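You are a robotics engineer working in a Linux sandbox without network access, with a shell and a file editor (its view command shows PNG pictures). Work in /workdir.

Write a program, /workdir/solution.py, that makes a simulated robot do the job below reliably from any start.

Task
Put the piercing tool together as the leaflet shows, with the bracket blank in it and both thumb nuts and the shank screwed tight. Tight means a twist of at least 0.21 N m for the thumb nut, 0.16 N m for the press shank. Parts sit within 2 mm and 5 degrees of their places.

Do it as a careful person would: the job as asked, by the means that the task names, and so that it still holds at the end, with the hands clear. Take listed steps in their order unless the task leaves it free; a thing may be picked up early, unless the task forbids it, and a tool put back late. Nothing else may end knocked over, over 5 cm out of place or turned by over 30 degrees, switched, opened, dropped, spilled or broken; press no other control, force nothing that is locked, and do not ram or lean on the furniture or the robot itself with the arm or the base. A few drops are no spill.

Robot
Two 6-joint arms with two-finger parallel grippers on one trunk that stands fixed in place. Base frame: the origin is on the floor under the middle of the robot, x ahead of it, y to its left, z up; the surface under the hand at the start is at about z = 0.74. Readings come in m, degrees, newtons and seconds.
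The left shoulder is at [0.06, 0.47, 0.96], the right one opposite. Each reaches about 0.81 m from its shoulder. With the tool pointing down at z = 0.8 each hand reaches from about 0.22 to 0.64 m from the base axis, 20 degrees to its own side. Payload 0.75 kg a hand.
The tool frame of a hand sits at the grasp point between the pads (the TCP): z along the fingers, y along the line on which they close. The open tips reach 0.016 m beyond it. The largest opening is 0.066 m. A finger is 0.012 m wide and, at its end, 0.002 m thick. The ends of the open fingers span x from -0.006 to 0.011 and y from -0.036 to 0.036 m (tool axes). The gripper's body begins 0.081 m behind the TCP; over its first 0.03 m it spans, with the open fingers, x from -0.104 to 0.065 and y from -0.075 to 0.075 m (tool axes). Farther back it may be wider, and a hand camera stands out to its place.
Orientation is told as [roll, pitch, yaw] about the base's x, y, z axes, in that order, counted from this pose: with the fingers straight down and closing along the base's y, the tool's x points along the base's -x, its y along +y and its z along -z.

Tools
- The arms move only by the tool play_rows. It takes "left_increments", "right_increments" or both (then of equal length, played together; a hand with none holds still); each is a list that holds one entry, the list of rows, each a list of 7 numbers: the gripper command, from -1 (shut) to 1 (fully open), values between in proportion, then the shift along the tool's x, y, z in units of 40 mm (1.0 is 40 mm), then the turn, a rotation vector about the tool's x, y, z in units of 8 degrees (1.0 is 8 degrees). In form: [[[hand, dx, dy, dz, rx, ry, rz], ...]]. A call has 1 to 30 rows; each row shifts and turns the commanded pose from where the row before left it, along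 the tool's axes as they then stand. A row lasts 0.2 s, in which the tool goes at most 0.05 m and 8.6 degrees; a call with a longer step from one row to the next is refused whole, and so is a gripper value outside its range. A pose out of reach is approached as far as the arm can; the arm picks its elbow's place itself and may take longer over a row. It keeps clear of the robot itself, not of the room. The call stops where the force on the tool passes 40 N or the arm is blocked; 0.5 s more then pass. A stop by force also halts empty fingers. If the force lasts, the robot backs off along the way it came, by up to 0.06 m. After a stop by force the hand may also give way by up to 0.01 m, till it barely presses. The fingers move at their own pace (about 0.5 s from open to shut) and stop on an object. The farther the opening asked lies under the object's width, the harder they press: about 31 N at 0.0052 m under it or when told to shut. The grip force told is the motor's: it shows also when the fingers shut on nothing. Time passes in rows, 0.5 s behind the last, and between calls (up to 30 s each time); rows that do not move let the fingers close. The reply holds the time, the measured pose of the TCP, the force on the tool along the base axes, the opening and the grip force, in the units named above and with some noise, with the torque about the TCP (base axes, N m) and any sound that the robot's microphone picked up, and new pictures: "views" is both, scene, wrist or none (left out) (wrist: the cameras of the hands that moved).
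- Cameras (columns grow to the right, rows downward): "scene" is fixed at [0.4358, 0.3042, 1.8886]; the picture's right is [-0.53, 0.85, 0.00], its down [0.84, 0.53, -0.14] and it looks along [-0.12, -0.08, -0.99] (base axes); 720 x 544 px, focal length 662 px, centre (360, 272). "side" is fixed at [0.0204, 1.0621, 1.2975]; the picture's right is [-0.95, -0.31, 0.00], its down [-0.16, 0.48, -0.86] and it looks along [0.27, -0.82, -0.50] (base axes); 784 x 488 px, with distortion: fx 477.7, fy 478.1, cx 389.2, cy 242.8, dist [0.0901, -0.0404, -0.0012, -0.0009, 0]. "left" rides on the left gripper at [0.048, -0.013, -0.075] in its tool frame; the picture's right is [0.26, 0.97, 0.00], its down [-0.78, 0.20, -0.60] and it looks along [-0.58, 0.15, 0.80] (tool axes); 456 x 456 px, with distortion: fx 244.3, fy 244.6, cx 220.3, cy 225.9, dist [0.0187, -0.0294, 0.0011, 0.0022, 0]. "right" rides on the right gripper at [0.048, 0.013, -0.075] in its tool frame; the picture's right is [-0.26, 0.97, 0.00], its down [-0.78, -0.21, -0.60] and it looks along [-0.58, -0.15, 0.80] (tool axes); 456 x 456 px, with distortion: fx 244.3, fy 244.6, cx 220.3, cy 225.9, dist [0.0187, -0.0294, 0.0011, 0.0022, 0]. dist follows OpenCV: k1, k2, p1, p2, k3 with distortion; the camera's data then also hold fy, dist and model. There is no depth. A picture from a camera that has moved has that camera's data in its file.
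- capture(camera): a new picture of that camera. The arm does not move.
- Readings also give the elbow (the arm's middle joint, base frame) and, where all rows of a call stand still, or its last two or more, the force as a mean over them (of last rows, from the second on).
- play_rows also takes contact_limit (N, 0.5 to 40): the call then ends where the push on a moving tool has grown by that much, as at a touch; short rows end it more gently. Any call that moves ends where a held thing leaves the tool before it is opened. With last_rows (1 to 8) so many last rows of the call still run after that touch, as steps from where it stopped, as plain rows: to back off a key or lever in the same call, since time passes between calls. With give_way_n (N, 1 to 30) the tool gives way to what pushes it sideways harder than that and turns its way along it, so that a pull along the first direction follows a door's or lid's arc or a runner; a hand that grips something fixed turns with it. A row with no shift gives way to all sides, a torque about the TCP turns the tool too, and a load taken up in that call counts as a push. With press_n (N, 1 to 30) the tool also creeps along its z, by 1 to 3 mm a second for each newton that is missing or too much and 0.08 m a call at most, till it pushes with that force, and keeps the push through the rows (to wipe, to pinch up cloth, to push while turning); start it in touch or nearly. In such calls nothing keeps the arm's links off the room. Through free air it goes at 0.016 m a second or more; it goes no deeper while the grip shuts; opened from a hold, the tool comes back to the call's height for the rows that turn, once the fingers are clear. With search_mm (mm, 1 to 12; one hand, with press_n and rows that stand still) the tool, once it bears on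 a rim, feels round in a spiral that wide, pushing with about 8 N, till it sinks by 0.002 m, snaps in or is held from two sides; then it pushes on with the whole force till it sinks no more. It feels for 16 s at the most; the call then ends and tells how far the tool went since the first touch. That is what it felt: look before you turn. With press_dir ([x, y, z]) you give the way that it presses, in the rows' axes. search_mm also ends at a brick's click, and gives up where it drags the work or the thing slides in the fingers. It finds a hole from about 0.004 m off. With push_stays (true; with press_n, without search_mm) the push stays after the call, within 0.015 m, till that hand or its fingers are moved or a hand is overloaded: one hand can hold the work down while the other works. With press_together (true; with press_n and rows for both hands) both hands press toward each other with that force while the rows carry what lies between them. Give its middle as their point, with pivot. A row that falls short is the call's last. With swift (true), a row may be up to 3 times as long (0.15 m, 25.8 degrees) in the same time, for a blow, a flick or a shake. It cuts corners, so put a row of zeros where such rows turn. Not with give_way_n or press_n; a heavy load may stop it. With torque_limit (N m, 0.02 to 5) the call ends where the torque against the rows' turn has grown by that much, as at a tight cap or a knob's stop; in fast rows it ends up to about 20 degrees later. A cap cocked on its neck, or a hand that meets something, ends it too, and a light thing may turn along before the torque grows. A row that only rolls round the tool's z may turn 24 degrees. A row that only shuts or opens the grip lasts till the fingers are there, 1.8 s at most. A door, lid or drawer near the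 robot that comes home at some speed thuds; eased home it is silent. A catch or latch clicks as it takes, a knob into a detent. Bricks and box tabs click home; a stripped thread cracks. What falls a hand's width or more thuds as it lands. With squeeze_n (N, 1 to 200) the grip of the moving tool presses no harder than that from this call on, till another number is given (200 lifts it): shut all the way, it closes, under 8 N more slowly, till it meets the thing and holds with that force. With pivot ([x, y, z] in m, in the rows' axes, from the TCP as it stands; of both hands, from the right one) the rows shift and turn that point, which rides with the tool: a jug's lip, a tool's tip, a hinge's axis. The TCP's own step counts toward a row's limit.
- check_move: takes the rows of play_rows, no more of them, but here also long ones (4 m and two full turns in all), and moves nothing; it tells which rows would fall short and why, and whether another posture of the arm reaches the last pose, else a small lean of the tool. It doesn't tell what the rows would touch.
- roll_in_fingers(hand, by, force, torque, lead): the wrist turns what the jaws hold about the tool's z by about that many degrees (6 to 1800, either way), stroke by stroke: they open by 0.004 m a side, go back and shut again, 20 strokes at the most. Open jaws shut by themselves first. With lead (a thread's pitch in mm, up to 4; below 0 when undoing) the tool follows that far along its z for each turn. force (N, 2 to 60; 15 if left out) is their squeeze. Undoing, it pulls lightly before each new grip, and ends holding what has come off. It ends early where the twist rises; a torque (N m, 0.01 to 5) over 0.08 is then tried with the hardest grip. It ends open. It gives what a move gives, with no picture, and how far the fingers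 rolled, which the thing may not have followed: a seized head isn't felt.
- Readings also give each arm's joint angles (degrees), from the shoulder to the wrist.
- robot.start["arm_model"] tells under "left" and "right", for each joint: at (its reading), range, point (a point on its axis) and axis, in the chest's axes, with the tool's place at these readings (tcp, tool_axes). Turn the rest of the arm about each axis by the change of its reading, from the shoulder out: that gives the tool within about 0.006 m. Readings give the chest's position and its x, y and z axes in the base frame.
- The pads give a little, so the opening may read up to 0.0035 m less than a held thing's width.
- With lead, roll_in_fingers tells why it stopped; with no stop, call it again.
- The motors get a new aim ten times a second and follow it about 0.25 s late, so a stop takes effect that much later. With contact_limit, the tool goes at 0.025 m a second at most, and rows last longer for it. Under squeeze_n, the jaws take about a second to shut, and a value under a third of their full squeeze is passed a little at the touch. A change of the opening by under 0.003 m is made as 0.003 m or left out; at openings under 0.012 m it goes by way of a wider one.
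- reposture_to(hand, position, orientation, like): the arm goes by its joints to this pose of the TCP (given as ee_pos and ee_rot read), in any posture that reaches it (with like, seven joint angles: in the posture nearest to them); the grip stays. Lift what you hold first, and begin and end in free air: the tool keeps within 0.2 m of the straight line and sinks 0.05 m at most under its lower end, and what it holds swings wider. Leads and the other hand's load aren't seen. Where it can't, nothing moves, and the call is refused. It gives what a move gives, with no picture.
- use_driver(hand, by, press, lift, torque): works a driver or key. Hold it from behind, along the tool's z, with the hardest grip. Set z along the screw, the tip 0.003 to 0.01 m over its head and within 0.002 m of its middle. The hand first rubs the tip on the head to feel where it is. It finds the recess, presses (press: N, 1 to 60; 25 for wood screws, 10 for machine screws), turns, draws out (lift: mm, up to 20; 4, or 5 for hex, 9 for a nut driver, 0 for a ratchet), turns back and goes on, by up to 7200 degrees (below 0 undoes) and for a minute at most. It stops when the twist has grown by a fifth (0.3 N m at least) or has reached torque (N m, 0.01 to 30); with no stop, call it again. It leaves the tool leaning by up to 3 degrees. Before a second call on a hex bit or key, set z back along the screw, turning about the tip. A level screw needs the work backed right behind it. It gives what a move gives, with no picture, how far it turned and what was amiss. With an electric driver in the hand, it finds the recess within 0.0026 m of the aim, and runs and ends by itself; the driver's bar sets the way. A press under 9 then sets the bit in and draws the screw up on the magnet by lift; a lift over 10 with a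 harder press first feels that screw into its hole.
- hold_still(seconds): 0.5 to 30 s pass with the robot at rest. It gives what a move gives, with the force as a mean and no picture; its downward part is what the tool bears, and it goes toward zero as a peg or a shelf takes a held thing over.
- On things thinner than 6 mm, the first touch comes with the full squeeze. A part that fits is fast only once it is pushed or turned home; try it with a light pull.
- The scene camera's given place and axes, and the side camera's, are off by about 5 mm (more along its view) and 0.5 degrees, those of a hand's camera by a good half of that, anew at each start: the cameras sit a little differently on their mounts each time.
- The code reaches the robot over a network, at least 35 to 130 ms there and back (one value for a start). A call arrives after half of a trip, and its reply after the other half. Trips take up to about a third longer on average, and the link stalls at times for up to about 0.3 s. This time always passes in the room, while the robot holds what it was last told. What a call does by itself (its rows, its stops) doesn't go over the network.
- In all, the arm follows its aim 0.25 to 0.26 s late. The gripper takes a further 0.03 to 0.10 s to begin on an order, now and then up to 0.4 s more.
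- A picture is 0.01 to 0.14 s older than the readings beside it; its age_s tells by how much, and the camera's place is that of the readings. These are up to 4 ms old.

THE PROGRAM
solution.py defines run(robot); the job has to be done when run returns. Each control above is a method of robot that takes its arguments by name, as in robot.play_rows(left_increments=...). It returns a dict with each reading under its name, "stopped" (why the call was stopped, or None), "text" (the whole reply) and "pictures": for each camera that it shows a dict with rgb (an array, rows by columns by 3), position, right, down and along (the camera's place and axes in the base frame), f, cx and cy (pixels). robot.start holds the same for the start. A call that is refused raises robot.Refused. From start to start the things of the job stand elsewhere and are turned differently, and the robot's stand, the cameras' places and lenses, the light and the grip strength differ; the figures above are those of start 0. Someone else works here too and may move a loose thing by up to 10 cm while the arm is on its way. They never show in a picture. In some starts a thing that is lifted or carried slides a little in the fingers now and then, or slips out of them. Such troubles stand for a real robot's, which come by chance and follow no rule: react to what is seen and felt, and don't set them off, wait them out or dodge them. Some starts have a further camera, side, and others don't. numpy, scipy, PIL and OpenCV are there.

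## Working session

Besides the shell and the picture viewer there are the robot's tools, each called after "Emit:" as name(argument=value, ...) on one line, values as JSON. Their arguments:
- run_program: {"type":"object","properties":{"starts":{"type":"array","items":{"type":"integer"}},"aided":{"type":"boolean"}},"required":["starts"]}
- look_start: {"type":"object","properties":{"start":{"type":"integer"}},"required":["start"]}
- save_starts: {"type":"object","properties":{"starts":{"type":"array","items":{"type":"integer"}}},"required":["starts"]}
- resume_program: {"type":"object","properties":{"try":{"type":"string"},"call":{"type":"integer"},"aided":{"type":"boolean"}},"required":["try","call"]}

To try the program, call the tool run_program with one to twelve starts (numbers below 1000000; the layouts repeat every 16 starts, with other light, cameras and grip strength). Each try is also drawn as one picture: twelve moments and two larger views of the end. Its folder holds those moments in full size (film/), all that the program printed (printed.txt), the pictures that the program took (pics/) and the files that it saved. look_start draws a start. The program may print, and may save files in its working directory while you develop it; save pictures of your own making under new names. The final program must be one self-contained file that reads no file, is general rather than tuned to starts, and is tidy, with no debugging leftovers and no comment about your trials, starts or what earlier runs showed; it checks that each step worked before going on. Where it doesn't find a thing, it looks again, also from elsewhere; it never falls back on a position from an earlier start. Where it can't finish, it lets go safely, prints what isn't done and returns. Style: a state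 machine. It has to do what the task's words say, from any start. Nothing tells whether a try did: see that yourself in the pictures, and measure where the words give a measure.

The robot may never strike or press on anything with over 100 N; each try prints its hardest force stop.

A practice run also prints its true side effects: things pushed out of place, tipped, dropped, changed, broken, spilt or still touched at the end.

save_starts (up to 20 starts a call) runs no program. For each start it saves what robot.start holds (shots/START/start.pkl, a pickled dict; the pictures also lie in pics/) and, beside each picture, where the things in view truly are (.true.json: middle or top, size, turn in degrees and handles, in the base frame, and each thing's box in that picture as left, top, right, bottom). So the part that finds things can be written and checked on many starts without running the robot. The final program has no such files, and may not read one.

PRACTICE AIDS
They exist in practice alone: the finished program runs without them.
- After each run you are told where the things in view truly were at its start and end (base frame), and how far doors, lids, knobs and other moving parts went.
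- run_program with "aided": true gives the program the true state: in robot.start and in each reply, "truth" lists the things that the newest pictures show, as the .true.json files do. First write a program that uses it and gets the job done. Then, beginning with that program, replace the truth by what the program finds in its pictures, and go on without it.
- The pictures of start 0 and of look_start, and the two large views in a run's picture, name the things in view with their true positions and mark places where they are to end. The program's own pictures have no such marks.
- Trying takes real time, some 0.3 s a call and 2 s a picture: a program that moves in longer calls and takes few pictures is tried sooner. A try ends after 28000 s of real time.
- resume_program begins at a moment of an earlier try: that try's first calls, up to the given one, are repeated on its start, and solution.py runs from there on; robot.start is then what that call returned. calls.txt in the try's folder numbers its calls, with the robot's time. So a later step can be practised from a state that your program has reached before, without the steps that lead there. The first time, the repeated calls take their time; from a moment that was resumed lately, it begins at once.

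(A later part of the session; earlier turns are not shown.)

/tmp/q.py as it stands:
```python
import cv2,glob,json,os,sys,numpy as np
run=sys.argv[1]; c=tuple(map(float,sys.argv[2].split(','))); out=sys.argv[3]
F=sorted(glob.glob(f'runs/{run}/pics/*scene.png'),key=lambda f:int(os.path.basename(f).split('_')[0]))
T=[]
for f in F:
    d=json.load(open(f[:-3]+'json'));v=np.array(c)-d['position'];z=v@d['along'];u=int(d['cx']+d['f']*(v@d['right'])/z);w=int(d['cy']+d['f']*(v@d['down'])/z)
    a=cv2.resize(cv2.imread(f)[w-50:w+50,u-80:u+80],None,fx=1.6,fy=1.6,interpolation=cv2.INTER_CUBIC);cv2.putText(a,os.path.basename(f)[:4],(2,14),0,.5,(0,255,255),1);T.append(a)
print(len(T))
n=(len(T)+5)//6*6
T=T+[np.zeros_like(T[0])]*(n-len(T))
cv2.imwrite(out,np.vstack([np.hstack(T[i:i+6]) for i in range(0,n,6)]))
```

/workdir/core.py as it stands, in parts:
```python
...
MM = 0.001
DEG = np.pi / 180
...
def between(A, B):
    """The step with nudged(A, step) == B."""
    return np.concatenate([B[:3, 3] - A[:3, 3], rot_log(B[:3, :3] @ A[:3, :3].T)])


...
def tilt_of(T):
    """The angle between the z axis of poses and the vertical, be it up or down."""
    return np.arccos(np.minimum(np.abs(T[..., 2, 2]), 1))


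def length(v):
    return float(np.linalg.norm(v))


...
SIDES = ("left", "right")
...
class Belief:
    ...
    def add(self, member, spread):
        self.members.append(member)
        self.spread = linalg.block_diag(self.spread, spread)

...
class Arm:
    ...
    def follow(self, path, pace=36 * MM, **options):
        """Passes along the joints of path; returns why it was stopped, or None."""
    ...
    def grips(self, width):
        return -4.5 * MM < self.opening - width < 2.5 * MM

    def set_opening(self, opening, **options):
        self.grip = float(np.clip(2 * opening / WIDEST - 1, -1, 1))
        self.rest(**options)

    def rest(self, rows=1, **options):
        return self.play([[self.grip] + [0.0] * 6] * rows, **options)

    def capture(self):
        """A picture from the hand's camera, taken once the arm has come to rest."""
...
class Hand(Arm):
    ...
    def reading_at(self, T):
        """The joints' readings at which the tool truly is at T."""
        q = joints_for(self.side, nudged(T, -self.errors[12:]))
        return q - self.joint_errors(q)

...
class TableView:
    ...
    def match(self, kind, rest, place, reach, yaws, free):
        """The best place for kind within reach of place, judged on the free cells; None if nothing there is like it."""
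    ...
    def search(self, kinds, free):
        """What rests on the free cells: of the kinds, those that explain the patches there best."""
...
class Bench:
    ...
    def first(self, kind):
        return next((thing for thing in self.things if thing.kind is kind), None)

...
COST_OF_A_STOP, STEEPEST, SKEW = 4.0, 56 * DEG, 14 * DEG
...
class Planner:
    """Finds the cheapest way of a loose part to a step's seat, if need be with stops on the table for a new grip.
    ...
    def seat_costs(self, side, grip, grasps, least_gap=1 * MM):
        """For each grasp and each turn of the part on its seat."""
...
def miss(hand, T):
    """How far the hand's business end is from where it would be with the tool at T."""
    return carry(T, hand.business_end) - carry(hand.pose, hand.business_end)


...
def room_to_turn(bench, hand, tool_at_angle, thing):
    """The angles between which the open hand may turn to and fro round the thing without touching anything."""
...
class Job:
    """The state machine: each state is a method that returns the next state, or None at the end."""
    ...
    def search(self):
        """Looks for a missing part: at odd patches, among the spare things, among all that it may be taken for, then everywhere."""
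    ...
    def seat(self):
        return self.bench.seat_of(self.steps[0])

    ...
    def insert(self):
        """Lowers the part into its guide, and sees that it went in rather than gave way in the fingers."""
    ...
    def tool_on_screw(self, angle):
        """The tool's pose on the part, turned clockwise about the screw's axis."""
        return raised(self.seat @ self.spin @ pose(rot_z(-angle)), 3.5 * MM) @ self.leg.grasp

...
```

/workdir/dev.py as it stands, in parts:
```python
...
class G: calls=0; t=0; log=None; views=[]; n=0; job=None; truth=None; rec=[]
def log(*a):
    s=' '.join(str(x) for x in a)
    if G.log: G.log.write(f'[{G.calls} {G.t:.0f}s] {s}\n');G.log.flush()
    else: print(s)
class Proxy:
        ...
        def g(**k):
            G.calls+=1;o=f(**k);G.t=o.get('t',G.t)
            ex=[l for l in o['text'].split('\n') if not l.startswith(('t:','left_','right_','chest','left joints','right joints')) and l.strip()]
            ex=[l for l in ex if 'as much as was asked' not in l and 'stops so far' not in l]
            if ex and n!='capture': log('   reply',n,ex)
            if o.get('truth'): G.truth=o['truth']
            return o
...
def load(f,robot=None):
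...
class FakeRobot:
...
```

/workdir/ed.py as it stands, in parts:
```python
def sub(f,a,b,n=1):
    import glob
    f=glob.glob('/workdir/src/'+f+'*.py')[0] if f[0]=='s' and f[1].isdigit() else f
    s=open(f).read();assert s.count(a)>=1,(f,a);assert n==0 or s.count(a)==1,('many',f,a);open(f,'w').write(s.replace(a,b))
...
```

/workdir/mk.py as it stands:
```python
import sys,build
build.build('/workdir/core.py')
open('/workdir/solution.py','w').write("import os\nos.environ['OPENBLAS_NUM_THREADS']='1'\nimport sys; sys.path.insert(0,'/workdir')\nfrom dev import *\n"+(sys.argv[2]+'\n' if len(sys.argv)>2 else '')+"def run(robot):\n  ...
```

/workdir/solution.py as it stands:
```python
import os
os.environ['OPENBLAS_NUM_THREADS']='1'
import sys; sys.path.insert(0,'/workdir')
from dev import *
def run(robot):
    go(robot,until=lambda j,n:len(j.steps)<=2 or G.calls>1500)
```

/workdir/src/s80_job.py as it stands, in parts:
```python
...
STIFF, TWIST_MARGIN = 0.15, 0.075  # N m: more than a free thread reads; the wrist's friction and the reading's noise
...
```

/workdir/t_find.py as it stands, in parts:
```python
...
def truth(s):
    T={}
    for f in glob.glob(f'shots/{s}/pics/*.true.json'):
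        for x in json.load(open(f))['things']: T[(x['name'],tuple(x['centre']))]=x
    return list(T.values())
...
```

```bash
cd /workdir; df -h . | tail -1; cat > /tmp/sc.py <<'E'
import sys,glob,os
sys.path.insert(0,'/workdir')
from dev import *
seen=set()
for d in sorted(glob.glob('/workdir/runs/0[3-6]*'),reverse=True):
    lay=int(d.split('start')[1])%16
    if lay in seen: continue
    C=sorted(glob.glob(d+'/w/c*_start_thread.pk'),key=lambda f:int(os.path.basename(f)[1:].split('_')[0]))
    done=set()
    if len(C)<3 and lay!=15: continue
    for f in C:
        try: job,name,n=load(f,FakeRobot())
        except Exception as e: continue
        step=job.steps[0]
        if step.name in done: continue
        done.add(step.name);seen.add(lay)
        P=Planner(job.bench,job.leg.thing,step);g=step.kind.grip;out=''
        for side in SIDES:
            c=P.seat_costs(side,g,g.tools).min(1);k=c.argmin();T=g.tools[k]
            out+=f' | {side} best {c[k]:.1f} lean {np.arctan2(-T[0,2],-T[2,2])/DEG:.0f} upright {c[0]:.1f}'
        T=job.leg.grasp
        print(lay,os.path.basename(d),step.name[-12:],'used',job.leg.hand.side,f'{np.arctan2(-T[0,2],-T[2,2])/DEG:.0f}',out,job.seat[:2,3]*1e3)
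E
python /tmp/sc.py
```

```text
/dev/vda        252G   16G   66G  19% /
15 069_start159 on the right used right -26  | left best 7.4 lean -10 upright 42.1 | right best 10.7 lean -26 upright inf [436.7  17.6]
2 055_start114 on the right used right -15  | left best 25.0 lean -44 upright inf | right best 11.2 lean -15 upright inf [531.1 -75.3]
2 055_start114  on the left used left -15  | left best 8.3 lean -15 upright inf | right best 37.4 lean -44 upright inf [531.4  92.9]
2 055_start114 press shank used left -32  | left best 13.8 lean -32 upright inf | right best 17.9 lean -38 upright inf [532.2   9.4]
14 054_start126 on the right used right -0  | left best 15.4 lean -32 upright inf | right best 1.4 lean -0 upright 1.4 [432.7 -78.1]
14 054_start126  on the left used left -0  | left best 1.2 lean -0 upright 1.2 | right best 17.8 lean -38 upright inf [433.1  90.2]
14 054_start126 press shank used left -10  | left best 8.1 lean -10 upright inf | right best 9.9 lean -20 upright inf [433.7   7. ]
13 054_start125 on the right used right -0  | left best 7.5 lean -10 upright 43.6 | right best 1.4 lean -0 upright 1.4 [377.7 -27.8]
13 054_start125  on the left used left -0  | left best 1.0 lean -0 upright 1.0 | right best 19.8 lean -38 upright inf [377.3 140.4]
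13 054_start125 press shank used left -0  | left best 1.1 lean -0 upright 1.1 | right best 10.7 lean -20 upright inf [378.1  57.3]
12 054_start124 on the right used left -0  | left best 1.1 lean -0 upright 1.1 | right best 12.3 lean -26 upright inf [385.9  69.9]
12 054_start124  on the left used left -0  | left best 0.9 lean -0 upright 0.9 | right best inf lean -0 upright inf [384.9 237.9]
12 054_start124 press shank used left -0  | left best 0.9 lean -0 upright 0.9 | right best 22.7 lean -44 upright inf [385.9 154.1]
11 054_start123 on the right used left -0  | left best 2.3 lean -0 upright 2.3 | right best 17.9 lean 44 upright inf [487.3  76.9]
11 054_start123  on the left used left -0  | left best 0.9 lean -0 upright 0.9 | right best inf lean -0 upright inf [485.8 244.6]
11 054_start123 press shank used left -0  | left best 1.0 lean -0 upright 1.0 | right best 36.7 lean 56 upright inf [487.3 160. ]
10 054_start122 on the right used right -0  | left best 8.3 lean -15 upright inf | right best 1.4 lean -0 upright 1.4 [386.  -31.6]
10 054_start122  on the left used left -0  | left best 0.9 lean -0 upright 0.9 | right best 19.9 lean -38 upright inf [388.1 136.6]
10 054_start122 press shank used left -0  | left best 1.1 lean -0 upright 1.1 | right best 11.3 lean -26 upright inf [387.7  53.8]
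9 054_start121 on the right used left -10  | left best 7.0 lean -10 upright 41.8 | right best 11.7 lean -20 upright inf [439.9  20.8]
9 054_start121  on the left used left -0  | left best 0.9 lean -0 upright 0.9 | right best inf lean -0 upright inf [439.9 188.6]
9 054_start121 press shank used left -0  | left best 1.0 lean -0 upright 1.0 | right best 20.2 lean -38 upright inf [440.  103.8]
8 054_start120 on the right used left -0  | left best 3.2 lean -0 upright 3.2 | right best 11.7 lean -20 upright inf [436.6  23.4]
8 054_start120  on the left used left -0  | left best 0.9 lean -0 upright 0.9 | right best inf lean -0 upright inf [435.9 191.4]
8 054_start120 press shank used left -0  | left best 1.0 lean -0 upright 1.0 | right best 20.1 lean -38 upright inf [436.5 107. ]
7 054_start119 on the right used left -0  | left best 3.0 lean -0 upright 3.0 | right best 17.9 lean 44 upright inf [487.9  73. ]
7 054_start119  on the left used left -0  | left best 0.9 lean -0 upright 0.9 | right best inf lean -0 upright inf [487.6 241. ]
7 054_start119 press shank used left -0  | left best 1.0 lean -0 upright 1.0 | right best 36.2 lean -56 upright inf [488.5 156.1]
3 051_start99 on the right used left -6  | left best 7.0 lean -10 upright 9.5 | right best 10.7 lean -26 upright inf [435.   19.4]
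3 051_start99  on the left used left -0  | left best 0.9 lean -0 upright 0.9 | right best inf lean -0 upright inf [436.3 187. ]
3 051_start99 press shank used left -0  | left best 1.0 lean -0 upright 1.0 | right best 20.1 lean -38 upright inf [436.4 103.4]
1 051_start97 on the right used left -0  | left best 1.1 lean -0 upright 1.1 | right best 12.2 lean -26 upright inf [382.4  71.3]
1 051_start97  on the left used left -0  | left best 0.9 lean -0 upright 0.9 | right best inf lean -0 upright inf [381.7 239.3]
1 051_start97 press shank used left -0  | left best 0.9 lean -0 upright 0.9 | right best 22.7 lean -44 upright inf [382.6 156. ]
0 051_start96 on the right used left -0  | left best 1.1 lean -0 upright 1.1 | right best 13.3 lean -32 upright inf [386.8  75.1]
0 051_start96  on the left used left -0  | left best 0.9 lean -0 upright 0.9 | right best inf lean -0 upright inf [385.3 243. ]
0 051_start96 press shank used left -0  | left best 0.9 lean -0 upright 0.9 | right best 22.9 lean -44 upright inf [386.3 158.4]
6 051_start102 on the right used left -0  | left best 3.2 lean -0 upright 3.2 | right best 11.7 lean -20 upright inf [435.8  22.8]
6 051_start102  on the left used left -0  | left best 0.9 lean -0 upright 0.9 | right best inf lean -0 upright inf [435.6 190.9]
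6 051_start102 press shank used left -0  | left best 1.0 lean -0 upright 1.0 | right best 20.2 lean -38 upright inf [436.4 107.8]
5 051_start101 on the right used left -0  | left best 3.2 lean -0 upright 3.2 | right best 17.9 lean 44 upright inf [486.6  70.6]
5 051_start101  on the left used left -0  | left best 0.9 lean -0 upright 0.9 | right best inf lean -0 upright inf [486.4 238.5]
5 051_start101 press shank used left -0  | left best 1.0 lean -0 upright 1.0 | right best 34.7 lean -56 upright inf [487.1 154.4]
4 051_start100 on the right used left -0  | left best 1.1 lean -0 upright 1.1 | right best 32.1 lean -44 upright inf [482.7 124.2]
4 051_start100  on the left used left -0  | left best 0.9 lean -0 upright 0.9 | right best inf lean -0 upright inf [481.4 292. ]
4 051_start100 press shank used left -0  | left best 0.9 lean -0 upright 0.9 | right best inf lean -0 upright inf [482.5 207.4]
```

```bash
cd /workdir; ls runs/069_start159/w | grep "^c\(7[6-9]\|8\)" | tr '\n' ' '; grep -rn "torque_limit" --include=*.py . 2>/dev/null | grep -v "^./runs/.*/solution.py" | head; grep -l "torque_limit" runs/*/solution.py | head; grep -l "torque" runs/*/log.txt | head -3; cat > /tmp/hook1.py <<'E'
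LIM=[0.15,0.18,0.21,0.21,0.24,0.24,0.27,0.27,0.30,0.30,0.35,0.35,0.4,0.5]
def nut_truth():
    T=G.truth['things'] if isinstance(G.truth,dict) else G.truth
    return [{k:v for k,v in x.items() if k not in('box','size','name')} for x in T if x['name']=='thumb nut' and x['centre'][2]>.8]
def turn(j):
    hand,grip=j.leg.hand,j.leg.grip
    log('NUT',nut_truth())
    if not LIM: return None
    lim=LIM.pop(0);start=j.angle;end=min(start+30*DEG,room_to_turn(j.bench,hand,j.tool_on_screw,j.placed)[1])
    angles=np.linspace(start,end,6);path,bias=np.array([hand.reading_at(j.tool_on_screw(a)) for a in angles]),hand.bias
    r=hand.follow(path[1:]+(hand.joints-path[0]),torque_limit=lim);hand.bias=bias
    log('LIM',lim,r,f'tw {hand.twist:.2f} o {hand.opening*1e3:.1f} turned {between(j.tool_on_screw(start),hand.pose)[5]/DEG:.1f}')
    hand.rest(3);j.angle=start-between(j.tool_on_screw(start),hand.pose)[5]
    j.stiff_strokes=1
    hand.set_opening(grip.to_take)
    return j.regrip
turn.__name__='turn'
Job.turn=turn
E
python mk.py "resume='/workdir/runs/069_start159/w/c805_turn.pk'" "$(cat /tmp/hook1.py)"
```

```text
c763_turn.pk c771_regrip.pk c779_turn.pk c787_regrip.pk c792_turn.pk c800_regrip.pk c805_turn.pk c80_lift.pk c817_regrip.pk c823_turn.pk c82_bring.pk c832_regrip.pk c839_turn.pk c83_line_up.pk c850_regrip.pk c856_turn.pk c866_regrip.pk c871_turn.pk c880_regrip.pk c890_turn.pk 
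```

Emit:
resume_program(try="069_start159", call=805, aided=true)

```text
start 159: the program ran to its end; ended at 1519 s after 157 calls; force stops 0; side effects: ds nut2 is still touched; picture: runs/070_start159/film.png
truly, at the start (base frame, m): die plate middle [0.445, 0.282, 0.759], turned -14.0 degrees; bracket blank middle [0.314, 0.532, 0.75], turned -51.0 degrees; punch plate middle [0.529, 0.516, 0.745], turned -120.0 degrees; top plate middle [0.501, -0.291, 0.753], turned -124.0 degrees; die bush middle [0.353, 0.111, 0.747], turned 179.0 degrees; brass spacer middle [0.341, 0.317, 0.75], turned -116.0 degrees; die spring middle [0.575, 0.33, 0.759], turned 171.0 degrees; piercing punch middle [0.25, -0.028, 0.745], turned -68.0 degrees; die bush middle [0.364, 0.425, 0.747], turned 49.0 degrees; brass spacer middle [0.341, 0.197, 0.75], turned 128.0 degrees; die spring middle [0.248, 0.11, 0.759], turned 63.0 degrees; piercing punch middle [0.374, -0.226, 0.745], turned 165.0 degrees; thumb nut middle [0.696, -0.215, 0.747], turned 99.0 degrees; thumb nut middle [0.262, -0.242, 0.747], turned -81.0 degrees; press shank middle [0.345, -0.349, 0.753], turned -155.0 degrees; leaflet middle [0.613, 0.046, 0.883], turned -90.0 degrees
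truly, at the end (base frame, m): die plate middle [0.436, 0.104, 0.777], turned 90.0 degrees; bracket blank middle [0.435, 0.104, 0.782], turned -90.0 degrees; punch plate middle [0.436, 0.104, 0.821], turned 90.0 degrees; top plate middle [0.436, 0.104, 0.839], turned -90.0 degrees; die bush middle [0.435, 0.063, 0.765], turned 88.0 degrees; brass spacer middle [0.435, 0.188, 0.768], turned 93.0 degrees; die spring middle [0.435, 0.189, 0.797], turned -69.0 degrees; piercing punch middle [0.435, 0.146, 0.812], turned 99.0 degrees; die bush middle [0.436, 0.146, 0.765], turned 146.0 degrees; brass spacer middle [0.436, 0.021, 0.768], turned -82.0 degrees; die spring middle [0.435, 0.021, 0.797], turned -127.0 degrees; piercing punch middle [0.435, 0.063, 0.812], turned 97.0 degrees; thumb nut middle [0.696, -0.215, 0.747], turned 99.0 degrees; thumb nut middle [0.435, 0.021, 0.848], turned -86.0 degrees; press shank middle [0.345, -0.349, 0.753], turned -155.0 degrees; leaflet middle [0.613, 0.046, 0.883], turned -90.0 degrees
[805] Trouble: 'NoneType' object is not iterable
end turn thumb nut on the right calls 962 t 1519 cpu 6
```

```bash
cd /workdir; grep "NUT\|LIM\|mean\|reply" runs/070_start159/log.txt | cut -c1-220 | head -80
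```

```text
[826 1354s] NUT [{'centre': [0.435, 0.021, 0.848], 'yaw': 49.0, 'tilt': 0, 'foot_top_z': [0.841, 0.856]}]
[827 1356s] LIM 0.15 None tw 0.04 o 27.2 turned -29.5
[828 1357s]    mean 0.09
[836 1364s] NUT [{'centre': [0.435, 0.021, 0.848], 'yaw': 18.0, 'tilt': 0, 'foot_top_z': [0.841, 0.856]}]
[837 1367s] LIM 0.18 None tw 0.01 o 28.6 turned -29.5
[838 1368s]    mean 0.01
[844 1375s] NUT [{'centre': [0.435, 0.021, 0.848], 'yaw': -12.0, 'tilt': 0, 'foot_top_z': [0.841, 0.856]}]
[845 1377s] LIM 0.21 None tw -0.02 o 29.1 turned -30.1
[846 1378s]    mean -0.01
[852 1385s] NUT [{'centre': [0.435, 0.021, 0.848], 'yaw': -39.0, 'tilt': 0, 'foot_top_z': [0.841, 0.856]}]
[853 1387s] LIM 0.21 None tw 0.12 o 27.2 turned -30.0
[854 1388s]    mean 0.06
[860 1395s] NUT [{'centre': [0.435, 0.021, 0.848], 'yaw': -68.0, 'tilt': 0, 'foot_top_z': [0.84, 0.855]}]
[861 1398s] LIM 0.24 None tw -0.09 o 27.6 turned -30.2
[862 1400s]    mean -0.09
[874 1411s] NUT [{'centre': [0.435, 0.021, 0.848], 'yaw': -73.0, 'tilt': 0, 'foot_top_z': [0.84, 0.855]}]
[875 1414s] LIM 0.24 None tw -0.04 o 28.1 turned -29.6
[876 1416s]    mean -0.07
[884 1424s] NUT [{'centre': [0.435, 0.021, 0.848], 'yaw': -76.0, 'tilt': 0, 'foot_top_z': [0.84, 0.855]}]
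[885 1428s] LIM 0.27 None tw 0.00 o 28.7 turned -29.6
[886 1429s]    mean -0.01
[895 1438s] NUT [{'centre': [0.435, 0.021, 0.848], 'yaw': -79.0, 'tilt': 0, 'foot_top_z': [0.84, 0.855]}]
[896 1441s] LIM 0.27 None tw 0.04 o 28.8 turned -29.3
[897 1442s]    mean -0.01
[905 1451s] NUT [{'centre': [0.435, 0.021, 0.848], 'yaw': -82.0, 'tilt': 0, 'foot_top_z': [0.84, 0.855]}]
[906 1452s]    reply play_rows ['stopped in row 3 (right hand): the torque grew by the amount asked; the commanded pose is now the measured one']
[906 1452s] LIM 0.3 stopped in row 3 (right hand): the torque grew by the amount asked; the commanded pose is now the measured one tw -0.17 o 27.2 turned -1.1
[907 1453s]    mean -0.08
[915 1460s] NUT [{'centre': [0.435, 0.021, 0.848], 'yaw': -83.0, 'tilt': 0, 'foot_top_z': [0.84, 0.855]}]
[916 1461s]    reply play_rows ['stopped in row 3 (right hand): the torque grew by the amount asked; the commanded pose is now the measured one']
[916 1461s] LIM 0.3 stopped in row 3 (right hand): the torque grew by the amount asked; the commanded pose is now the measured one tw -0.02 o 27.2 turned -3.7
[917 1462s]    mean 0.01
[926 1471s] NUT [{'centre': [0.435, 0.021, 0.848], 'yaw': -84.0, 'tilt': 0, 'foot_top_z': [0.84, 0.855]}]
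[927 1473s] LIM 0.35 None tw 0.06 o 29.1 turned -29.3
[928 1474s]    mean 0.05
[934 1481s] NUT [{'centre': [0.435, 0.021, 0.848], 'yaw': -85.0, 'tilt': 0, 'foot_top_z': [0.84, 0.855]}]
[935 1484s] LIM 0.35 None tw 0.06 o 29.1 turned -29.5
[936 1486s]    mean 0.06
[945 1495s] NUT [{'centre': [0.435, 0.021, 0.848], 'yaw': -85.0, 'tilt': 0, 'foot_top_z': [0.84, 0.855]}]
[946 1498s] LIM 0.4 None tw 0.09 o 28.0 turned -29.0
[947 1500s]    mean 0.12
[953 1507s] NUT [{'centre': [0.435, 0.021, 0.848], 'yaw': -85.0, 'tilt': 0, 'foot_top_z': [0.84, 0.855]}]
[954 1510s] LIM 0.5 None tw 0.08 o 29.1 turned -29.6
[955 1511s]    mean 0.06
[962 1519s] NUT [{'centre': [0.435, 0.021, 0.848], 'yaw': -86.0, 'tilt': 0, 'foot_top_z': [0.84, 0.855]}]
```

```bash
cd /workdir; cat > /tmp/hook2.py <<'E'
def yaw_truth(j):
    T=G.truth['things'] if isinstance(G.truth,dict) else G.truth
    return [x['yaw'] for x in T if x['name']==j.steps[0].kind.name and x['centre'][2]>.8 and length(j.seat[:2,3]-x['centre'][:2])<.01]
_sw=Job.swing_to
def swing_to(j,a):
    r=_sw(j,a);h=j.leg.hand
    if h.grip<-.9 and not h.held:
        keep=h.reply;o=h.robot.capture(camera=h.side)
        log('YAW',yaw_truth(j),f'tw {h.twist:.2f} o {h.opening*1e3:.1f} a {a/DEG:.0f}')
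    return r
Job.swing_to=swing_to
E
python mk.py "resume='/workdir/runs/069_start159/w/c805_turn.pk',until=lambda j,n:G.calls>1150" "$(cat /tmp/hook2.py)"
```

```text
(no output)
```

Emit:
resume_program(try="069_start159", call=805, aided=true)

```text
start 159: the program ran to its end; ended at 1668 s after 357 calls; force stops 0; side effects: none; picture: runs/071_start159/film.png
truly, at the start (base frame, m): die plate middle [0.445, 0.282, 0.759], turned -14.0 degrees; bracket blank middle [0.314, 0.532, 0.75], turned -51.0 degrees; punch plate middle [0.529, 0.516, 0.745], turned -120.0 degrees; top plate middle [0.501, -0.291, 0.753], turned -124.0 degrees; die bush middle [0.353, 0.111, 0.747], turned 179.0 degrees; brass spacer middle [0.341, 0.317, 0.75], turned -116.0 degrees; die spring middle [0.575, 0.33, 0.759], turned 171.0 degrees; piercing punch middle [0.25, -0.028, 0.745], turned -68.0 degrees; die bush middle [0.364, 0.425, 0.747], turned 49.0 degrees; brass spacer middle [0.341, 0.197, 0.75], turned 128.0 degrees; die spring middle [0.248, 0.11, 0.759], turned 63.0 degrees; piercing punch middle [0.374, -0.226, 0.745], turned 165.0 degrees; thumb nut middle [0.696, -0.215, 0.747], turned 99.0 degrees; thumb nut middle [0.262, -0.242, 0.747], turned -81.0 degrees; press shank middle [0.345, -0.349, 0.753], turned -155.0 degrees; leaflet middle [0.613, 0.046, 0.883], turned -90.0 degrees
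truly, at the end (base frame, m): die plate middle [0.436, 0.104, 0.777], turned 90.0 degrees; bracket blank middle [0.435, 0.104, 0.782], turned -90.0 degrees; punch plate middle [0.436, 0.104, 0.821], turned 90.0 degrees; top plate middle [0.436, 0.104, 0.839], turned -90.0 degrees; die bush middle [0.435, 0.063, 0.765], turned 88.0 degrees; brass spacer middle [0.435, 0.188, 0.768], turned 93.0 degrees; die spring middle [0.435, 0.189, 0.797], turned -69.0 degrees; brass spacer middle [0.436, 0.021, 0.768], turned -82.0 degrees; die spring middle [0.435, 0.021, 0.797], turned -127.0 degrees; thumb nut middle [0.696, -0.215, 0.747], turned 99.0 degrees; thumb nut middle [0.435, 0.021, 0.848], turned -92.0 degrees; press shank middle [0.345, -0.349, 0.753], turned -155.0 degrees; leaflet middle [0.613, 0.046, 0.883], turned -90.0 degrees
end regrip thumb nut on the right calls 1162 t 1668 cpu 7
```

```bash
cd /workdir; cat > yw.py <<'E'
import re,sys
out=''
for l in open(f'runs/{sys.argv[1]}/log.txt'):
    m=re.match(r'\[(\d+) (\d+)s\] +(.*)',l)
    if not m: continue
    s=m[3]
    if s.startswith('STATE turn'): out+=f'\n{m[1]}:'
    elif s.startswith(('DONE','PRINT','STATE start','STATE return','STATE check','STATE change')): out+='\n'+m[1]+' '+s[:80]
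    r=re.match(r'YAW \[(.*)\] tw (\S+) o (\S+) a (\S+)',s)
    if r: out+=f' {r[1][:-2]}:{float(r[2])*100:.0f}'+(f'({r[3]})' if len(sys.argv)>2 else '')
    r2=re.match(r'mean (\S+)',s)
    if r2: out+=f'={float(r2[1])*100:.0f}'
print(out)
E
python yw.py 071_start159 o
```

```text
805: 29:-1(27.2) 9:-3(27.2) -10:4(27.2) -31:-1(27.2) -51:4(27.2) -70:12(27.2) -79:34(27.4)=25
826: -80:19(28.6)=15 -80:17(29.1)=9 -80:13(29.3) -80:-6(28.7) -80:-5(27.4) -80:31(27.4)=21 -81:17(28.1)=12 -81:16(28.4)=13 -81:6(26.5) -81:-3(0.0)
852 STATE return_to_screw thumb nut on the right cpu 1
867: -85:37(27.9)=21 -85:25(28.7)=19 -85:15(29.3)=13 -85:5(29.1) -85:-7(28.3) -85:13(27.2)
888: -85:30(27.9)=22 -86:26(28.7)=21 -86:23(29.3)=14 -86:9(29.1) -86:-6(28.3) -86:13(27.2)
909: -86:39(27.6)=24 -87:26(28.6)=18 -87:21(29.1)=14 -87:10(29.3) -87:-6(28.6) -87:4(27.2)
930: -87:34(27.4)=22 -87:25(28.6)=20 -87:17(29.1)=15 -87:8(29.3) -87:-3(28.6) -87:-3(27.3)
951: -87:31(27.2)=16 -88:30(28.1)=24 -88:21(28.8)=14 -88:3(28.3) -88:12(27.2) -88:14(26.7)
972: -88:29(27.2)=23 -89:27(28.1)=22 -89:20(29.0)=14 -89:10(29.3) -89:6(28.8) -89:-13(27.9)
993: -89:35(27.3)=24 -89:20(28.1)=25 -89:12(29.0) -89:15(29.3)=13 -89:3(28.8) -89:-6(27.9)
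1016: -89:21(27.2)=13 -90:32(28.1)=28 -90:22(28.8)=16 -90:20(29.3)=16 -90:10(29.0) -90:-0(27.7) -90:14(27.2)
1040: -90:18(27.2)=16 -90:28(28.1)=14 -90:24(28.8)=15 -90:16(29.3)=9 -90:4(29.0) -90:-3(28.1)
1062: -90:18(27.3)=13 -91:30(28.1)=19 -91:16(28.8)=10 -91:8(29.3) -91:10(29.0) -91:1(27.9) -91:19(27.2)=16
1082 STATE check thumb nut on the right cpu 5
1084 STATE return_to_screw thumb nut on the right cpu 6
1096: -91:2(27.3) -91:32(27.9)=24 -91:21(28.7)=20 -91:19(29.3)=15 -91:11(29.1) -91:-1(27.9) -91:10(27.2)
1120: -91:1(27.2) -91:37(27.9)=24 -92:20(28.8)=16 -92:17(29.3)=15 -92:8(29.1) -92:-6(28.6) -92:1(27.2)
1146: -92:1(27.2) -92:31(27.6)=21 -92:26(28.4)=20 -92:27(28.8)=21 -92:4(26.7) -92:15(24.2)
```

```bash
cd /workdir; cat > /tmp/pk.py <<'E'
import glob,re,collections,numpy as np
rows=[]
for f in sorted(glob.glob('runs/0[3-6]*/log.txt')):
    last=None;strokes=[];grip=[]
    for l in open(f):
        m=re.search(r'plan (nut|shank)\S* (left|right) (OTHER )?(SKEW )?lean (-?\d+) cost (\S+) stop None',l)
        if m: last=(last if last and last[0]==l.split()[0] else (l.split()[0],[])); last[1].append((float(m[6]),m[2],int(m[5])))
        m=re.search(r'grip (\w) 0.0 -> (\S+) (\S+)',l)
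        if m: grip.append(float(m[3]))
        if 'STATE turn' in l: strokes.append([])
        m=re.search(r'roll (\d+) -> \S+ tw (\S+) o (\S+)',l)
        if m and strokes and float(m[3])<32: strokes[-1].append([float(m[2]),None])
        m=re.search(r' mean (\S+)',l)
        if m and strokes and strokes[-1]: strokes[-1][-1][1]=float(m[1])
        m=re.search(r'DONE (.*) tries (\d+) misses (\d+) strokes (\d+)',l)
        if m:
            if int(m[4]) and last and len(strokes)>5:
                lean=min(last[1])[2]
                P=[max([0]+[max(a-.07,b) for a,b in s if b is not None]) for s in strokes]
                k=len(P)
                while k and (P[k-1]>.15 or (k>1 and P[k-2]>.15 and k-2>5)): k-=1
                free=[a for s in strokes[:max(k-1,1)] for a,b in s]
                rows.append((f.split('/')[1],m[1][:5],lean,round(np.median(grip)),np.mean(free),np.std(free),P[k:]))
            grip=[];strokes=[]
for r in rows:
    if r[2]: print(r[0],r[1],r[2],r[3],f'free {r[4]:.3f} sd {r[5]:.3f}',' '.join(f'{p*100:.0f}' for p in r[6]))
U=[r for r in rows if not r[2]]
print('upright free',np.percentile([r[4] for r in U],[0,5,50,95,100]).round(3),'sd',np.percentile([r[5] for r in U],[5,50,95]).round(3))
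for r in U:
    if r[3]<=23: print(r[0],r[1],r[2],r[3],f'free {r[4]:.3f} sd {r[5]:.3f}',' '.join(f'{p*100:.0f}' for p in r[6]))
E
python /tmp/pk.py; grep -n "pulls\|stiff_strokes" src/*.py dev.py | cut -c1-200
```

```text
032_start21 thumb -26 33 free -0.012 sd 0.052 23 42 47
032_start25 thumb -10 33 free 0.066 sd 0.042 47 55
032_start46 press -10 27 free 0.047 sd 0.037 27 34
032_start50 thumb -20 25 free 0.021 sd 0.050 24 35 37
032_start50 thumb -15 25 free 0.055 sd 0.038 30 36 35
032_start50 press -32 25 free 0.028 sd 0.067 18 30 26 29
037_start63 thumb -26 33 free -0.003 sd 0.058 22 42 42
038_start73 thumb -10 33 free 0.060 sd 0.037 44 47
043_start18 press -32 33 free 0.020 sd 0.059 26 43 28 34
051_start98 thumb -20 28 free 0.010 sd 0.058 27 41 35
051_start98 thumb -15 28 free 0.049 sd 0.038 34 34
051_start98 press -32 28 free 0.016 sd 0.063 17 21 22 19 24 23 26 28 24 29 26 26 30 30
051_start99 thumb -6 28 free 0.064 sd 0.023 41 37
054_start121 thumb -10 33 free 0.061 sd 0.033 41 47
054_start126 press -10 27 free 0.053 sd 0.036 26 31
054_start127 thumb -26 29 free 0.025 sd 0.069 39 38
055_start114 thumb -15 22 free 0.029 sd 0.034 31 39
055_start114 thumb -15 22 free 0.069 sd 0.037 34 31
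055_start114 press -32 22 free 0.029 sd 0.050 19 28 23 19 29 23 23 29
069_start159 thumb -26 21 free 0.008 sd 0.048 23 19 24 26 25 27 29 27 21 21 27 27 27 23 23 28 24 29 30 28 27 29 25 26 27 25 25 26 20 31 20 25 28 27 33 28 33 38
upright free [0.058 0.062 0.07  0.082 0.087] sd [0.019 0.023 0.026]
032_start22 thumb 0 22 free 0.079 sd 0.023 29 35
032_start22 thumb 0 22 free 0.085 sd 0.018 32 38
032_start22 press 0 22 free 0.078 sd 0.020 28 31
035_start22 thumb 0 22 free 0.087 sd 0.021 32 41
037_start61 thumb 0 21 free 0.069 sd 0.023 30 33
037_start61 thumb 0 21 free 0.077 sd 0.026 27 34 37
037_start61 press 0 21 free 0.074 sd 0.021 25 27
054_start125 thumb 0 22 free 0.076 sd 0.022 31 33
054_start125 thumb 0 22 free 0.073 sd 0.023 29 29
054_start125 press 0 22 free 0.068 sd 0.023 24 31
src/s80_job.py:22:        self.tries = self.searches = self.vain_looks = self.strokes = self.stiff_strokes = self.pulls = 0
src/s80_job.py:491:        self.angle = self.pulls = self.stiff_strokes = 0
src/s80_job.py:506:            if self.swing_to(min(end, self.angle + (8 if peak > STIFF or self.stiff_strokes else 20) * DEG)):
src/s80_job.py:515:                self.pulls = self.stiff_strokes = 0
src/s80_job.py:517:        self.stiff_strokes += peak > STIFF
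src/s80_job.py:518:        self.pulls += peak >= needed
src/s80_job.py:519:        done = self.pulls >= 2 or self.stiff_strokes >= MOST_STIFF_STROKES or self.strokes % MOST_STROKES == 0
src/s80_job.py:535:        if self.swing_to(max(start, end - 90 * DEG) if self.stiff_strokes else start):
src/s80_job.py:540:            settle(hand, goal, (1.2 if self.stiff_strokes else 1.8) * MM, 2.2 * MM, 8)
src/s80_job.py:585:                        if step.torque and self.pulls < 2:
src/s80_job.py:592:            self.pulls, self.stiff_strokes = min(self.pulls, 1), min(self.stiff_strokes, 1)
dev.py:179:        for k,v in dict(ready=True,fell=False,early_carries=0,giving_up=False,searches=0,strokes=0,pulls=0,stiff_strokes=0,angle=0,failures=[],misses=[],placed=None,earlier=None,suspected=N
```

```bash
cd /workdir; cat > /tmp/cr.py <<'E'
import glob,re,numpy as np
late=[];tot=0;offs=[];first=[]
for f in sorted(glob.glob('runs/0[3-6]*/log.txt')):
    strokes=[]
    for l in open(f):
        if 'STATE turn' in l: strokes.append([])
        m=re.search(r'roll (\d+) -> \S+ tw (\S+) o (\S+) \[(.*)\]',l)
        if m and strokes and float(m[3])<32: e=np.array(m[4].split(),float);strokes[-1].append([float(m[2]),None,np.hypot(e[0],e[1]),length:=np.linalg.norm(e),float(m[3])])
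        m=re.search(r' mean (\S+)',l)
        if m and strokes and strokes[-1]: strokes[-1][-1][1]=float(m[1])
    for s in strokes:
        p=[max(a-.07,b) if b is not None else 0 for a,b,*_ in s]
        if p and max(p)>.15:
            tot+=1;k0=next(k for k,x in enumerate(p) if x>.15);k=int(np.argmax(p))
            offs.append(max([x[3] for x in s[k0:k]]+[0]));first.append(s[k0][3])
            if offs[-1]>4: late.append((f.split('/')[1],[round(x,2) for x in p],[round(x[3],1) for x in s]))
print(tot,np.percentile(first,[50,90,99,100]),[int((np.array(offs)>t).sum()) for t in (3,4,5,6)])
for x in late[:25]: print(x)
E
python /tmp/cr.py; cat runs/068_start162/printed.txt;  python /tmp/q.py 068_start162 0.531,0.009,0.79 v/q162.png; python - <<'E'
import glob,os
calls={}
for l in open('/workdir/runs/068_start162/calls.txt'):
    p=l.split(); calls[int(p[0])]=float(p[1])
print(' '.join(f"{n}@{calls.get(n,0):.0f}" for n in sorted(int(os.path.basename(f).split('_')[0]) for f in glob.glob('/workdir/runs/068_start162/pics/*scene.png'))))
E
```

```text
276 [ 1.50332596  2.83195165  6.41722059 11.33622512] [14, 4, 3, 3]
('032_start50', [0, 0, 0.25, 0.13, 0, 0, 0.21, 0.3], [np.float64(1.4), np.float64(1.3), np.float64(2.5), np.float64(3.3), np.float64(3.7), np.float64(4.5), np.float64(4.7), np.float64(5.8)])
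('038_start71', [0, 0.16, 0.21, 0.2, 0.21, 0.25, 0.27], [np.float64(7.7), np.float64(8.4), np.float64(8.3), np.float64(8.5), np.float64(8.2), np.float64(8.8), np.float64(8.5)])
('051_start98', [0.14, 0.12, 0.18, 0, 0.14, 0, 0.12, 0.28], [np.float64(2.1), np.float64(3.3), np.float64(4.6), np.float64(4.7), np.float64(5.4), np.float64(5.5), np.float64(6.7), np.float64(6.0)])
('051_start98', [0, 0, 0.25, 0, 0.18, 0.29, 0.15, 0], [np.float64(2.5), np.float64(4.1), np.float64(5.1), np.float64(5.9), np.float64(7.1), np.float64(7.8), np.float64(8.9), np.float64(10.3)])
Trouble: the bracket blank cannot be brought to its seat as it is held
The piercing tool is together, with the nuts and the shank tight.
28
0@0 7@27 38@118 47@134 110@233 199@357 231@410 272@483 300@537 334@581 383@669 430@747 454@780 505@872 547@919 616@1042 661@1136 668@1144 675@1156 706@1210 750@1296 757@1314 767@1331 811@1383 1107@1813 1397@2263 1422@2293 1449@2329
```

View /workdir/v/q162.png

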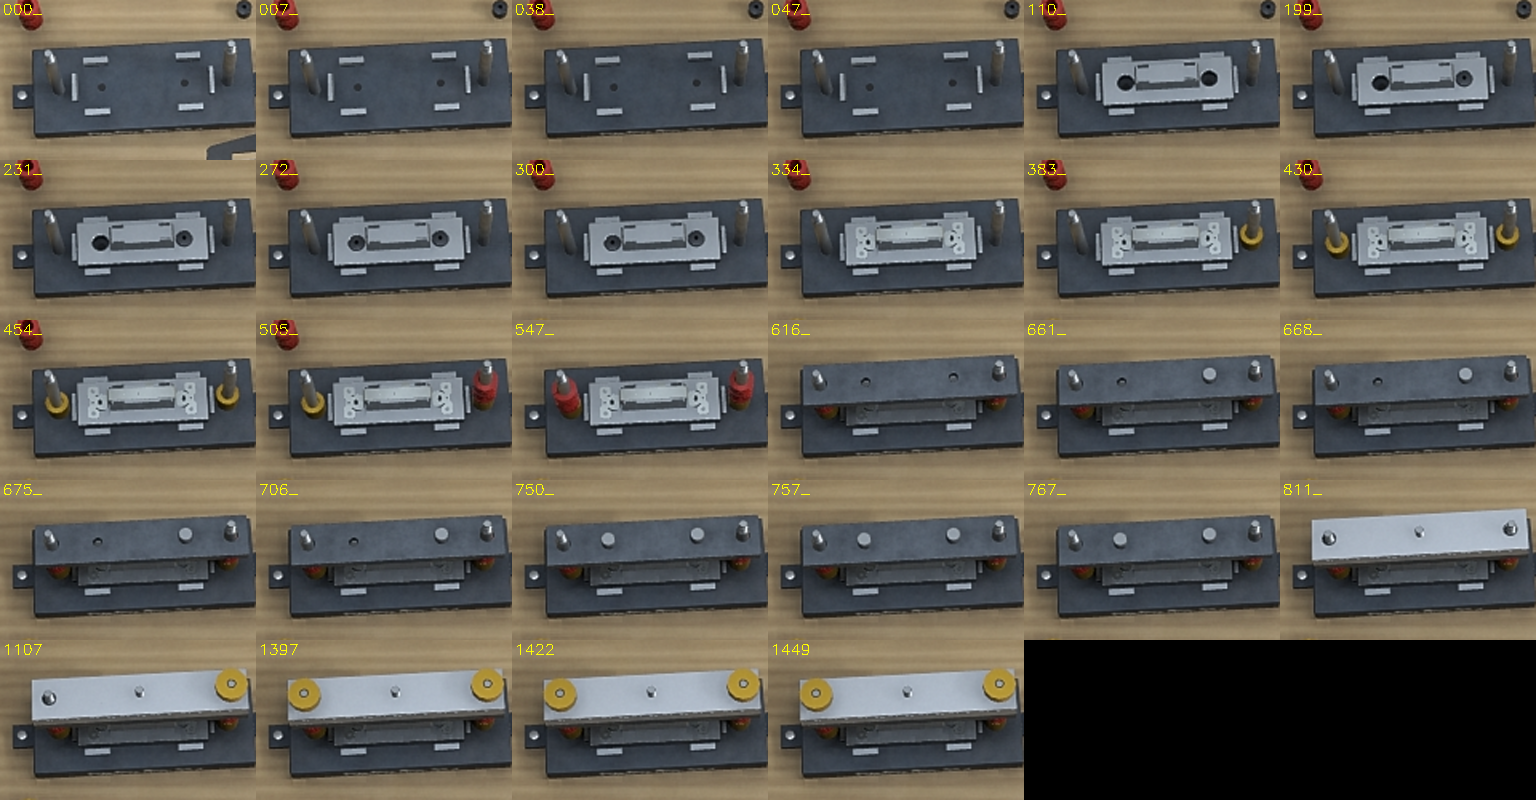

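```bash
cd /workdir; cat ed.py; python - <<'E'
from ed import sub
sub('s80','''STIFF, TWIST_MARGIN = 0.15, 0.075  # N m: more than a free thread reads; the wrist's friction and the reading's noise
MOST_TRIES, MOST_MISSES, MOST_STROKES, MOST_STIFF_STROKES, MOST_EARLY_CARRIES = 20, 12, 80, 12, 10
''','''STIFF = 0.15  # N m: more than a free thread reads
SINGLE_MARGIN, MEDIAN_MARGIN = 0.075, 0.04  # N m: what friction and noise may add to one stroke's twist, and to the median of many
MOST_CREEP = 6 * MM
MOST_TRIES, MOST_MISSES, MOST_STROKES, MOST_STIFF_STROKES, MOST_EARLY_CARRIES = 20, 12, 80, 12, 10
''')
sub('s80','''        self.tries = self.searches = self.vain_looks = self.strokes = self.stiff_strokes = self.pulls = 0
        self.failures, self.misses, self.spots = [], [], []
''','''        self.tries = self.searches = self.vain_looks = self.strokes = 0
        self.failures, self.misses, self.spots, self.peaks = [], [], [], []
''')
sub('s80','''        self.angle = self.pulls = self.stiff_strokes = 0
''','''        self.angle, self.peaks = 0, []
''')
sub('s80','''    def turn(self):
        """One stroke, in bits that get short as the twist rises; it ends before slipping fingers can creep off the part."""
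        hand, grip = self.leg.hand, self.leg.grip
        needed = self.steps[0].torque + TWIST_MARGIN + 0.1 * np.sin(tilt_of(hand.pose))
        start, end, peak = self.angle, room_to_turn(self.bench, hand, self.tool_on_screw, self.placed)[1], 0.0
        while self.angle < end - 1 * DEG and peak < needed and hand.grips(grip.width + 1 * MM):
            if self.swing_to(min(end, self.angle + (8 if peak > STIFF or self.stiff_strokes else 20) * DEG)):
                break
''','''    @property
    def ample_twist(self):
        """The reading of a single stroke that is past the step's torque for sure."""
        return self.steps[0].torque + SINGLE_MARGIN + 0.1 * np.sin(tilt_of(self.leg.grasp))

    @property
    def tight(self):
        """Whether the peaks of the stiff strokes show the step's torque: two amply, or the last eight by their median."""
        about_wrist = self.steps[0].torque * np.cos(tilt_of(self.leg.grasp))
        return (sum(peak >= self.ample_twist for peak in self.peaks) >= 2
                or len(self.peaks) >= 8 and np.median(self.peaks[-8:]) >= about_wrist + MEDIAN_MARGIN)

    def turn(self):
        """One stroke, in bits that get short as the twist rises; it ends before slipping fingers can creep off the part."""
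        hand, grip = self.leg.hand, self.leg.grip
        start, end, peak = self.angle, room_to_turn(self.bench, hand, self.tool_on_screw, self.placed)[1], 0.0
        gripped_at = miss(hand, self.tool_on_screw(start))
        while self.angle < end - 1 * DEG and peak < self.ample_twist and hand.grips(grip.width + 1 * MM):
            if self.swing_to(min(end, self.angle + (8 if peak > STIFF or self.peaks else 20) * DEG)):
                break
''')
sub('s80','''                end = min(end, self.angle + 40 * DEG)
            elif self.angle - start > 45 * DEG:
                self.pulls = self.stiff_strokes = 0
        self.strokes += 1
        self.stiff_strokes += peak > STIFF
        self.pulls += peak >= needed
        done = self.pulls >= 2 or self.stiff_strokes >= MOST_STIFF_STROKES or self.strokes % MOST_STROKES == 0
''','''                creeping = length(miss(hand, self.tool_on_screw(self.angle)) - gripped_at) > MOST_CREEP
                end = self.angle if creeping else min(end, self.angle + 40 * DEG)
            elif self.angle - start > 45 * DEG:
                self.peaks = []
        self.strokes += 1
        if peak > STIFF:
            self.peaks.append(peak)
        done = self.tight or len(self.peaks) >= MOST_STIFF_STROKES or self.strokes % MOST_STROKES == 0
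''')
sub('s80','if self.stiff_strokes else start','if self.peaks else start')
sub('s80','(1.2 if self.stiff_strokes else 1.8)','(1.2 if self.peaks else 1.8)')
sub('s80','if step.torque and self.pulls < 2:','if step.torque and not self.tight:')
sub('s80','''            self.pulls, self.stiff_strokes = min(self.pulls, 1), min(self.stiff_strokes, 1)
''','''            self.peaks = sorted(self.peaks)[-1:]
''')
E
sed -i 's/pulls=0,stiff_strokes=0,/peaks=[],/' dev.py; diff src_bak_068/s80_job.py src/s80_job.py; grep -n "pulls\|stiff_strokes\|TWIST_MARGIN" src/*.py
python mk.py "resume='/workdir/runs/069_start159/w/c805_turn.pk',until=lambda j,n:len(j.steps)<=2" "$(cat /tmp/hook2.py)"
```

```text
def sub(f,a,b,n=1):
    import glob
    f=glob.glob('/workdir/src/'+f+'*.py')[0] if f[0]=='s' and f[1].isdigit() else f
    s=open(f).read();assert s.count(a)>=1,(f,a);assert n==0 or s.count(a)==1,('many',f,a);open(f,'w').write(s.replace(a,b))
def between_marks(f,a,b,new):
    import glob
    f=glob.glob('/workdir/src/'+f+'*.py')[0] if f[0]=='s' and f[1].isdigit() else f
    s=open(f).read();i=s.index(a);j=s.index(b,i+1) if b else len(s);open(f,'w').write(s[:i]+new+s[j:])
6c6,8
< STIFF, TWIST_MARGIN = 0.15, 0.075  # N m: more than a free thread reads; the wrist's friction and the reading's noise
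---
> STIFF = 0.15  # N m: more than a free thread reads
> SINGLE_MARGIN, MEDIAN_MARGIN = 0.075, 0.04  # N m: what friction and noise may add to one stroke's twist, and to the median of many
> MOST_CREEP = 6 * MM
22,23c24,25
<         self.tries = self.searches = self.vain_looks = self.strokes = self.stiff_strokes = self.pulls = 0
<         self.failures, self.misses, self.spots = [], [], []
---
>         self.tries = self.searches = self.vain_looks = self.strokes = 0
>         self.failures, self.misses, self.spots, self.peaks = [], [], [], []
491c493
<         self.angle = self.pulls = self.stiff_strokes = 0
---
>         self.angle, self.peaks = 0, []
499a502,513
>     @property
>     def ample_twist(self):
>         """The reading of a single stroke that is past the step's torque for sure."""
>         return self.steps[0].torque + SINGLE_MARGIN + 0.1 * np.sin(tilt_of(self.leg.grasp))
> 
>     @property
>     def tight(self):
>         """Whether the peaks of the stiff strokes show the step's torque: two amply, or the last eight by their median."""
>         about_wrist = self.steps[0].torque * np.cos(tilt_of(self.leg.grasp))
>         return (sum(peak >= self.ample_twist for peak in self.peaks) >= 2
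>                 or len(self.peaks) >= 8 and np.median(self.peaks[-8:]) >= about_wrist + MEDIAN_MARGIN)
> 
503d516
<         needed = self.steps[0].torque + TWIST_MARGIN + 0.1 * np.sin(tilt_of(hand.pose))
505,506c518,520
<         while self.angle < end - 1 * DEG and peak < needed and hand.grips(grip.width + 1 * MM):
<             if self.swing_to(min(end, self.angle + (8 if peak > STIFF or self.stiff_strokes else 20) * DEG)):
---
>         gripped_at = miss(hand, self.tool_on_screw(start))
>         while self.angle < end - 1 * DEG and peak < self.ample_twist and hand.grips(grip.width + 1 * MM):
>             if self.swing_to(min(end, self.angle + (8 if peak > STIFF or self.peaks else 20) * DEG)):
513c527,528
<                 end = min(end, self.angle + 40 * DEG)
---
>                 creeping = length(miss(hand, self.tool_on_screw(self.angle)) - gripped_at) > MOST_CREEP
>                 end = self.angle if creeping else min(end, self.angle + 40 * DEG)
515c530
<                 self.pulls = self.stiff_strokes = 0
---
>                 self.peaks = []
517,519c532,534
<         self.stiff_strokes += peak > STIFF
<         self.pulls += peak >= needed
<         done = self.pulls >= 2 or self.stiff_strokes >= MOST_STIFF_STROKES or self.strokes % MOST_STROKES == 0
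---
>         if peak > STIFF:
>             self.peaks.append(peak)
>         done = self.tight or len(self.peaks) >= MOST_STIFF_STROKES or self.strokes % MOST_STROKES == 0
535c550
<         if self.swing_to(max(start, end - 90 * DEG) if self.stiff_strokes else start):
---
>         if self.swing_to(max(start, end - 90 * DEG) if self.peaks else start):
540c555
<             settle(hand, goal, (1.2 if self.stiff_strokes else 1.8) * MM, 2.2 * MM, 8)
---
>             settle(hand, goal, (1.2 if self.peaks else 1.8) * MM, 2.2 * MM, 8)
585c600
<                         if step.torque and self.pulls < 2:
---
>                         if step.torque and not self.tight:
592c607
<             self.pulls, self.stiff_strokes = min(self.pulls, 1), min(self.stiff_strokes, 1)
---
>             self.peaks = sorted(self.peaks)[-1:]
```

Emit:
resume_program(try="069_start159", call=805, aided=true)

```text
start 159: the program ran to its end; ended at 1480 s after 161 calls; force stops 0; side effects: none; picture: runs/072_start159/film.png
truly, at the start (base frame, m): die plate middle [0.445, 0.282, 0.759], turned -14.0 degrees; bracket blank middle [0.314, 0.532, 0.75], turned -51.0 degrees; punch plate middle [0.529, 0.516, 0.745], turned -120.0 degrees; top plate middle [0.501, -0.291, 0.753], turned -124.0 degrees; die bush middle [0.353, 0.111, 0.747], turned 179.0 degrees; brass spacer middle [0.341, 0.317, 0.75], turned -116.0 degrees; die spring middle [0.575, 0.33, 0.759], turned 171.0 degrees; piercing punch middle [0.25, -0.028, 0.745], turned -68.0 degrees; die bush middle [0.364, 0.425, 0.747], turned 49.0 degrees; brass spacer middle [0.341, 0.197, 0.75], turned 128.0 degrees; die spring middle [0.248, 0.11, 0.759], turned 63.0 degrees; piercing punch middle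 [0.374, -0.226, 0.745], turned 165.0 degrees; thumb nut middle [0.696, -0.215, 0.747], turned 99.0 degrees; thumb nut middle [0.262, -0.242, 0.747], turned -81.0 degrees; press shank middle [0.345, -0.349, 0.753], turned -155.0 degrees; leaflet middle [0.613, 0.046, 0.883], turned -90.0 degrees
truly, at the end (base frame, m): die plate middle [0.436, 0.104, 0.777], turned 90.0 degrees; bracket blank middle [0.435, 0.104, 0.782], turned -90.0 degrees; punch plate middle [0.436, 0.104, 0.821], turned 90.0 degrees; top plate middle [0.436, 0.104, 0.839], turned -90.0 degrees; brass spacer middle [0.435, 0.188, 0.768], turned 93.0 degrees; die spring middle [0.435, 0.189, 0.797], turned -69.0 degrees; brass spacer middle [0.436, 0.021, 0.768], turned -82.0 degrees; die spring middle [0.435, 0.021, 0.797], turned -127.0 degrees; thumb nut middle [0.696, -0.215, 0.747], turned 99.0 degrees; thumb nut middle [0.435, 0.021, 0.848], turned -89.0 degrees; press shank middle [0.345, -0.349, 0.753], turned -155.0 degrees; leaflet middle [0.613, 0.046, 0.883], turned -90.0 degrees
end choose thumb nut on the left calls 966 t 1480 cpu 3
```

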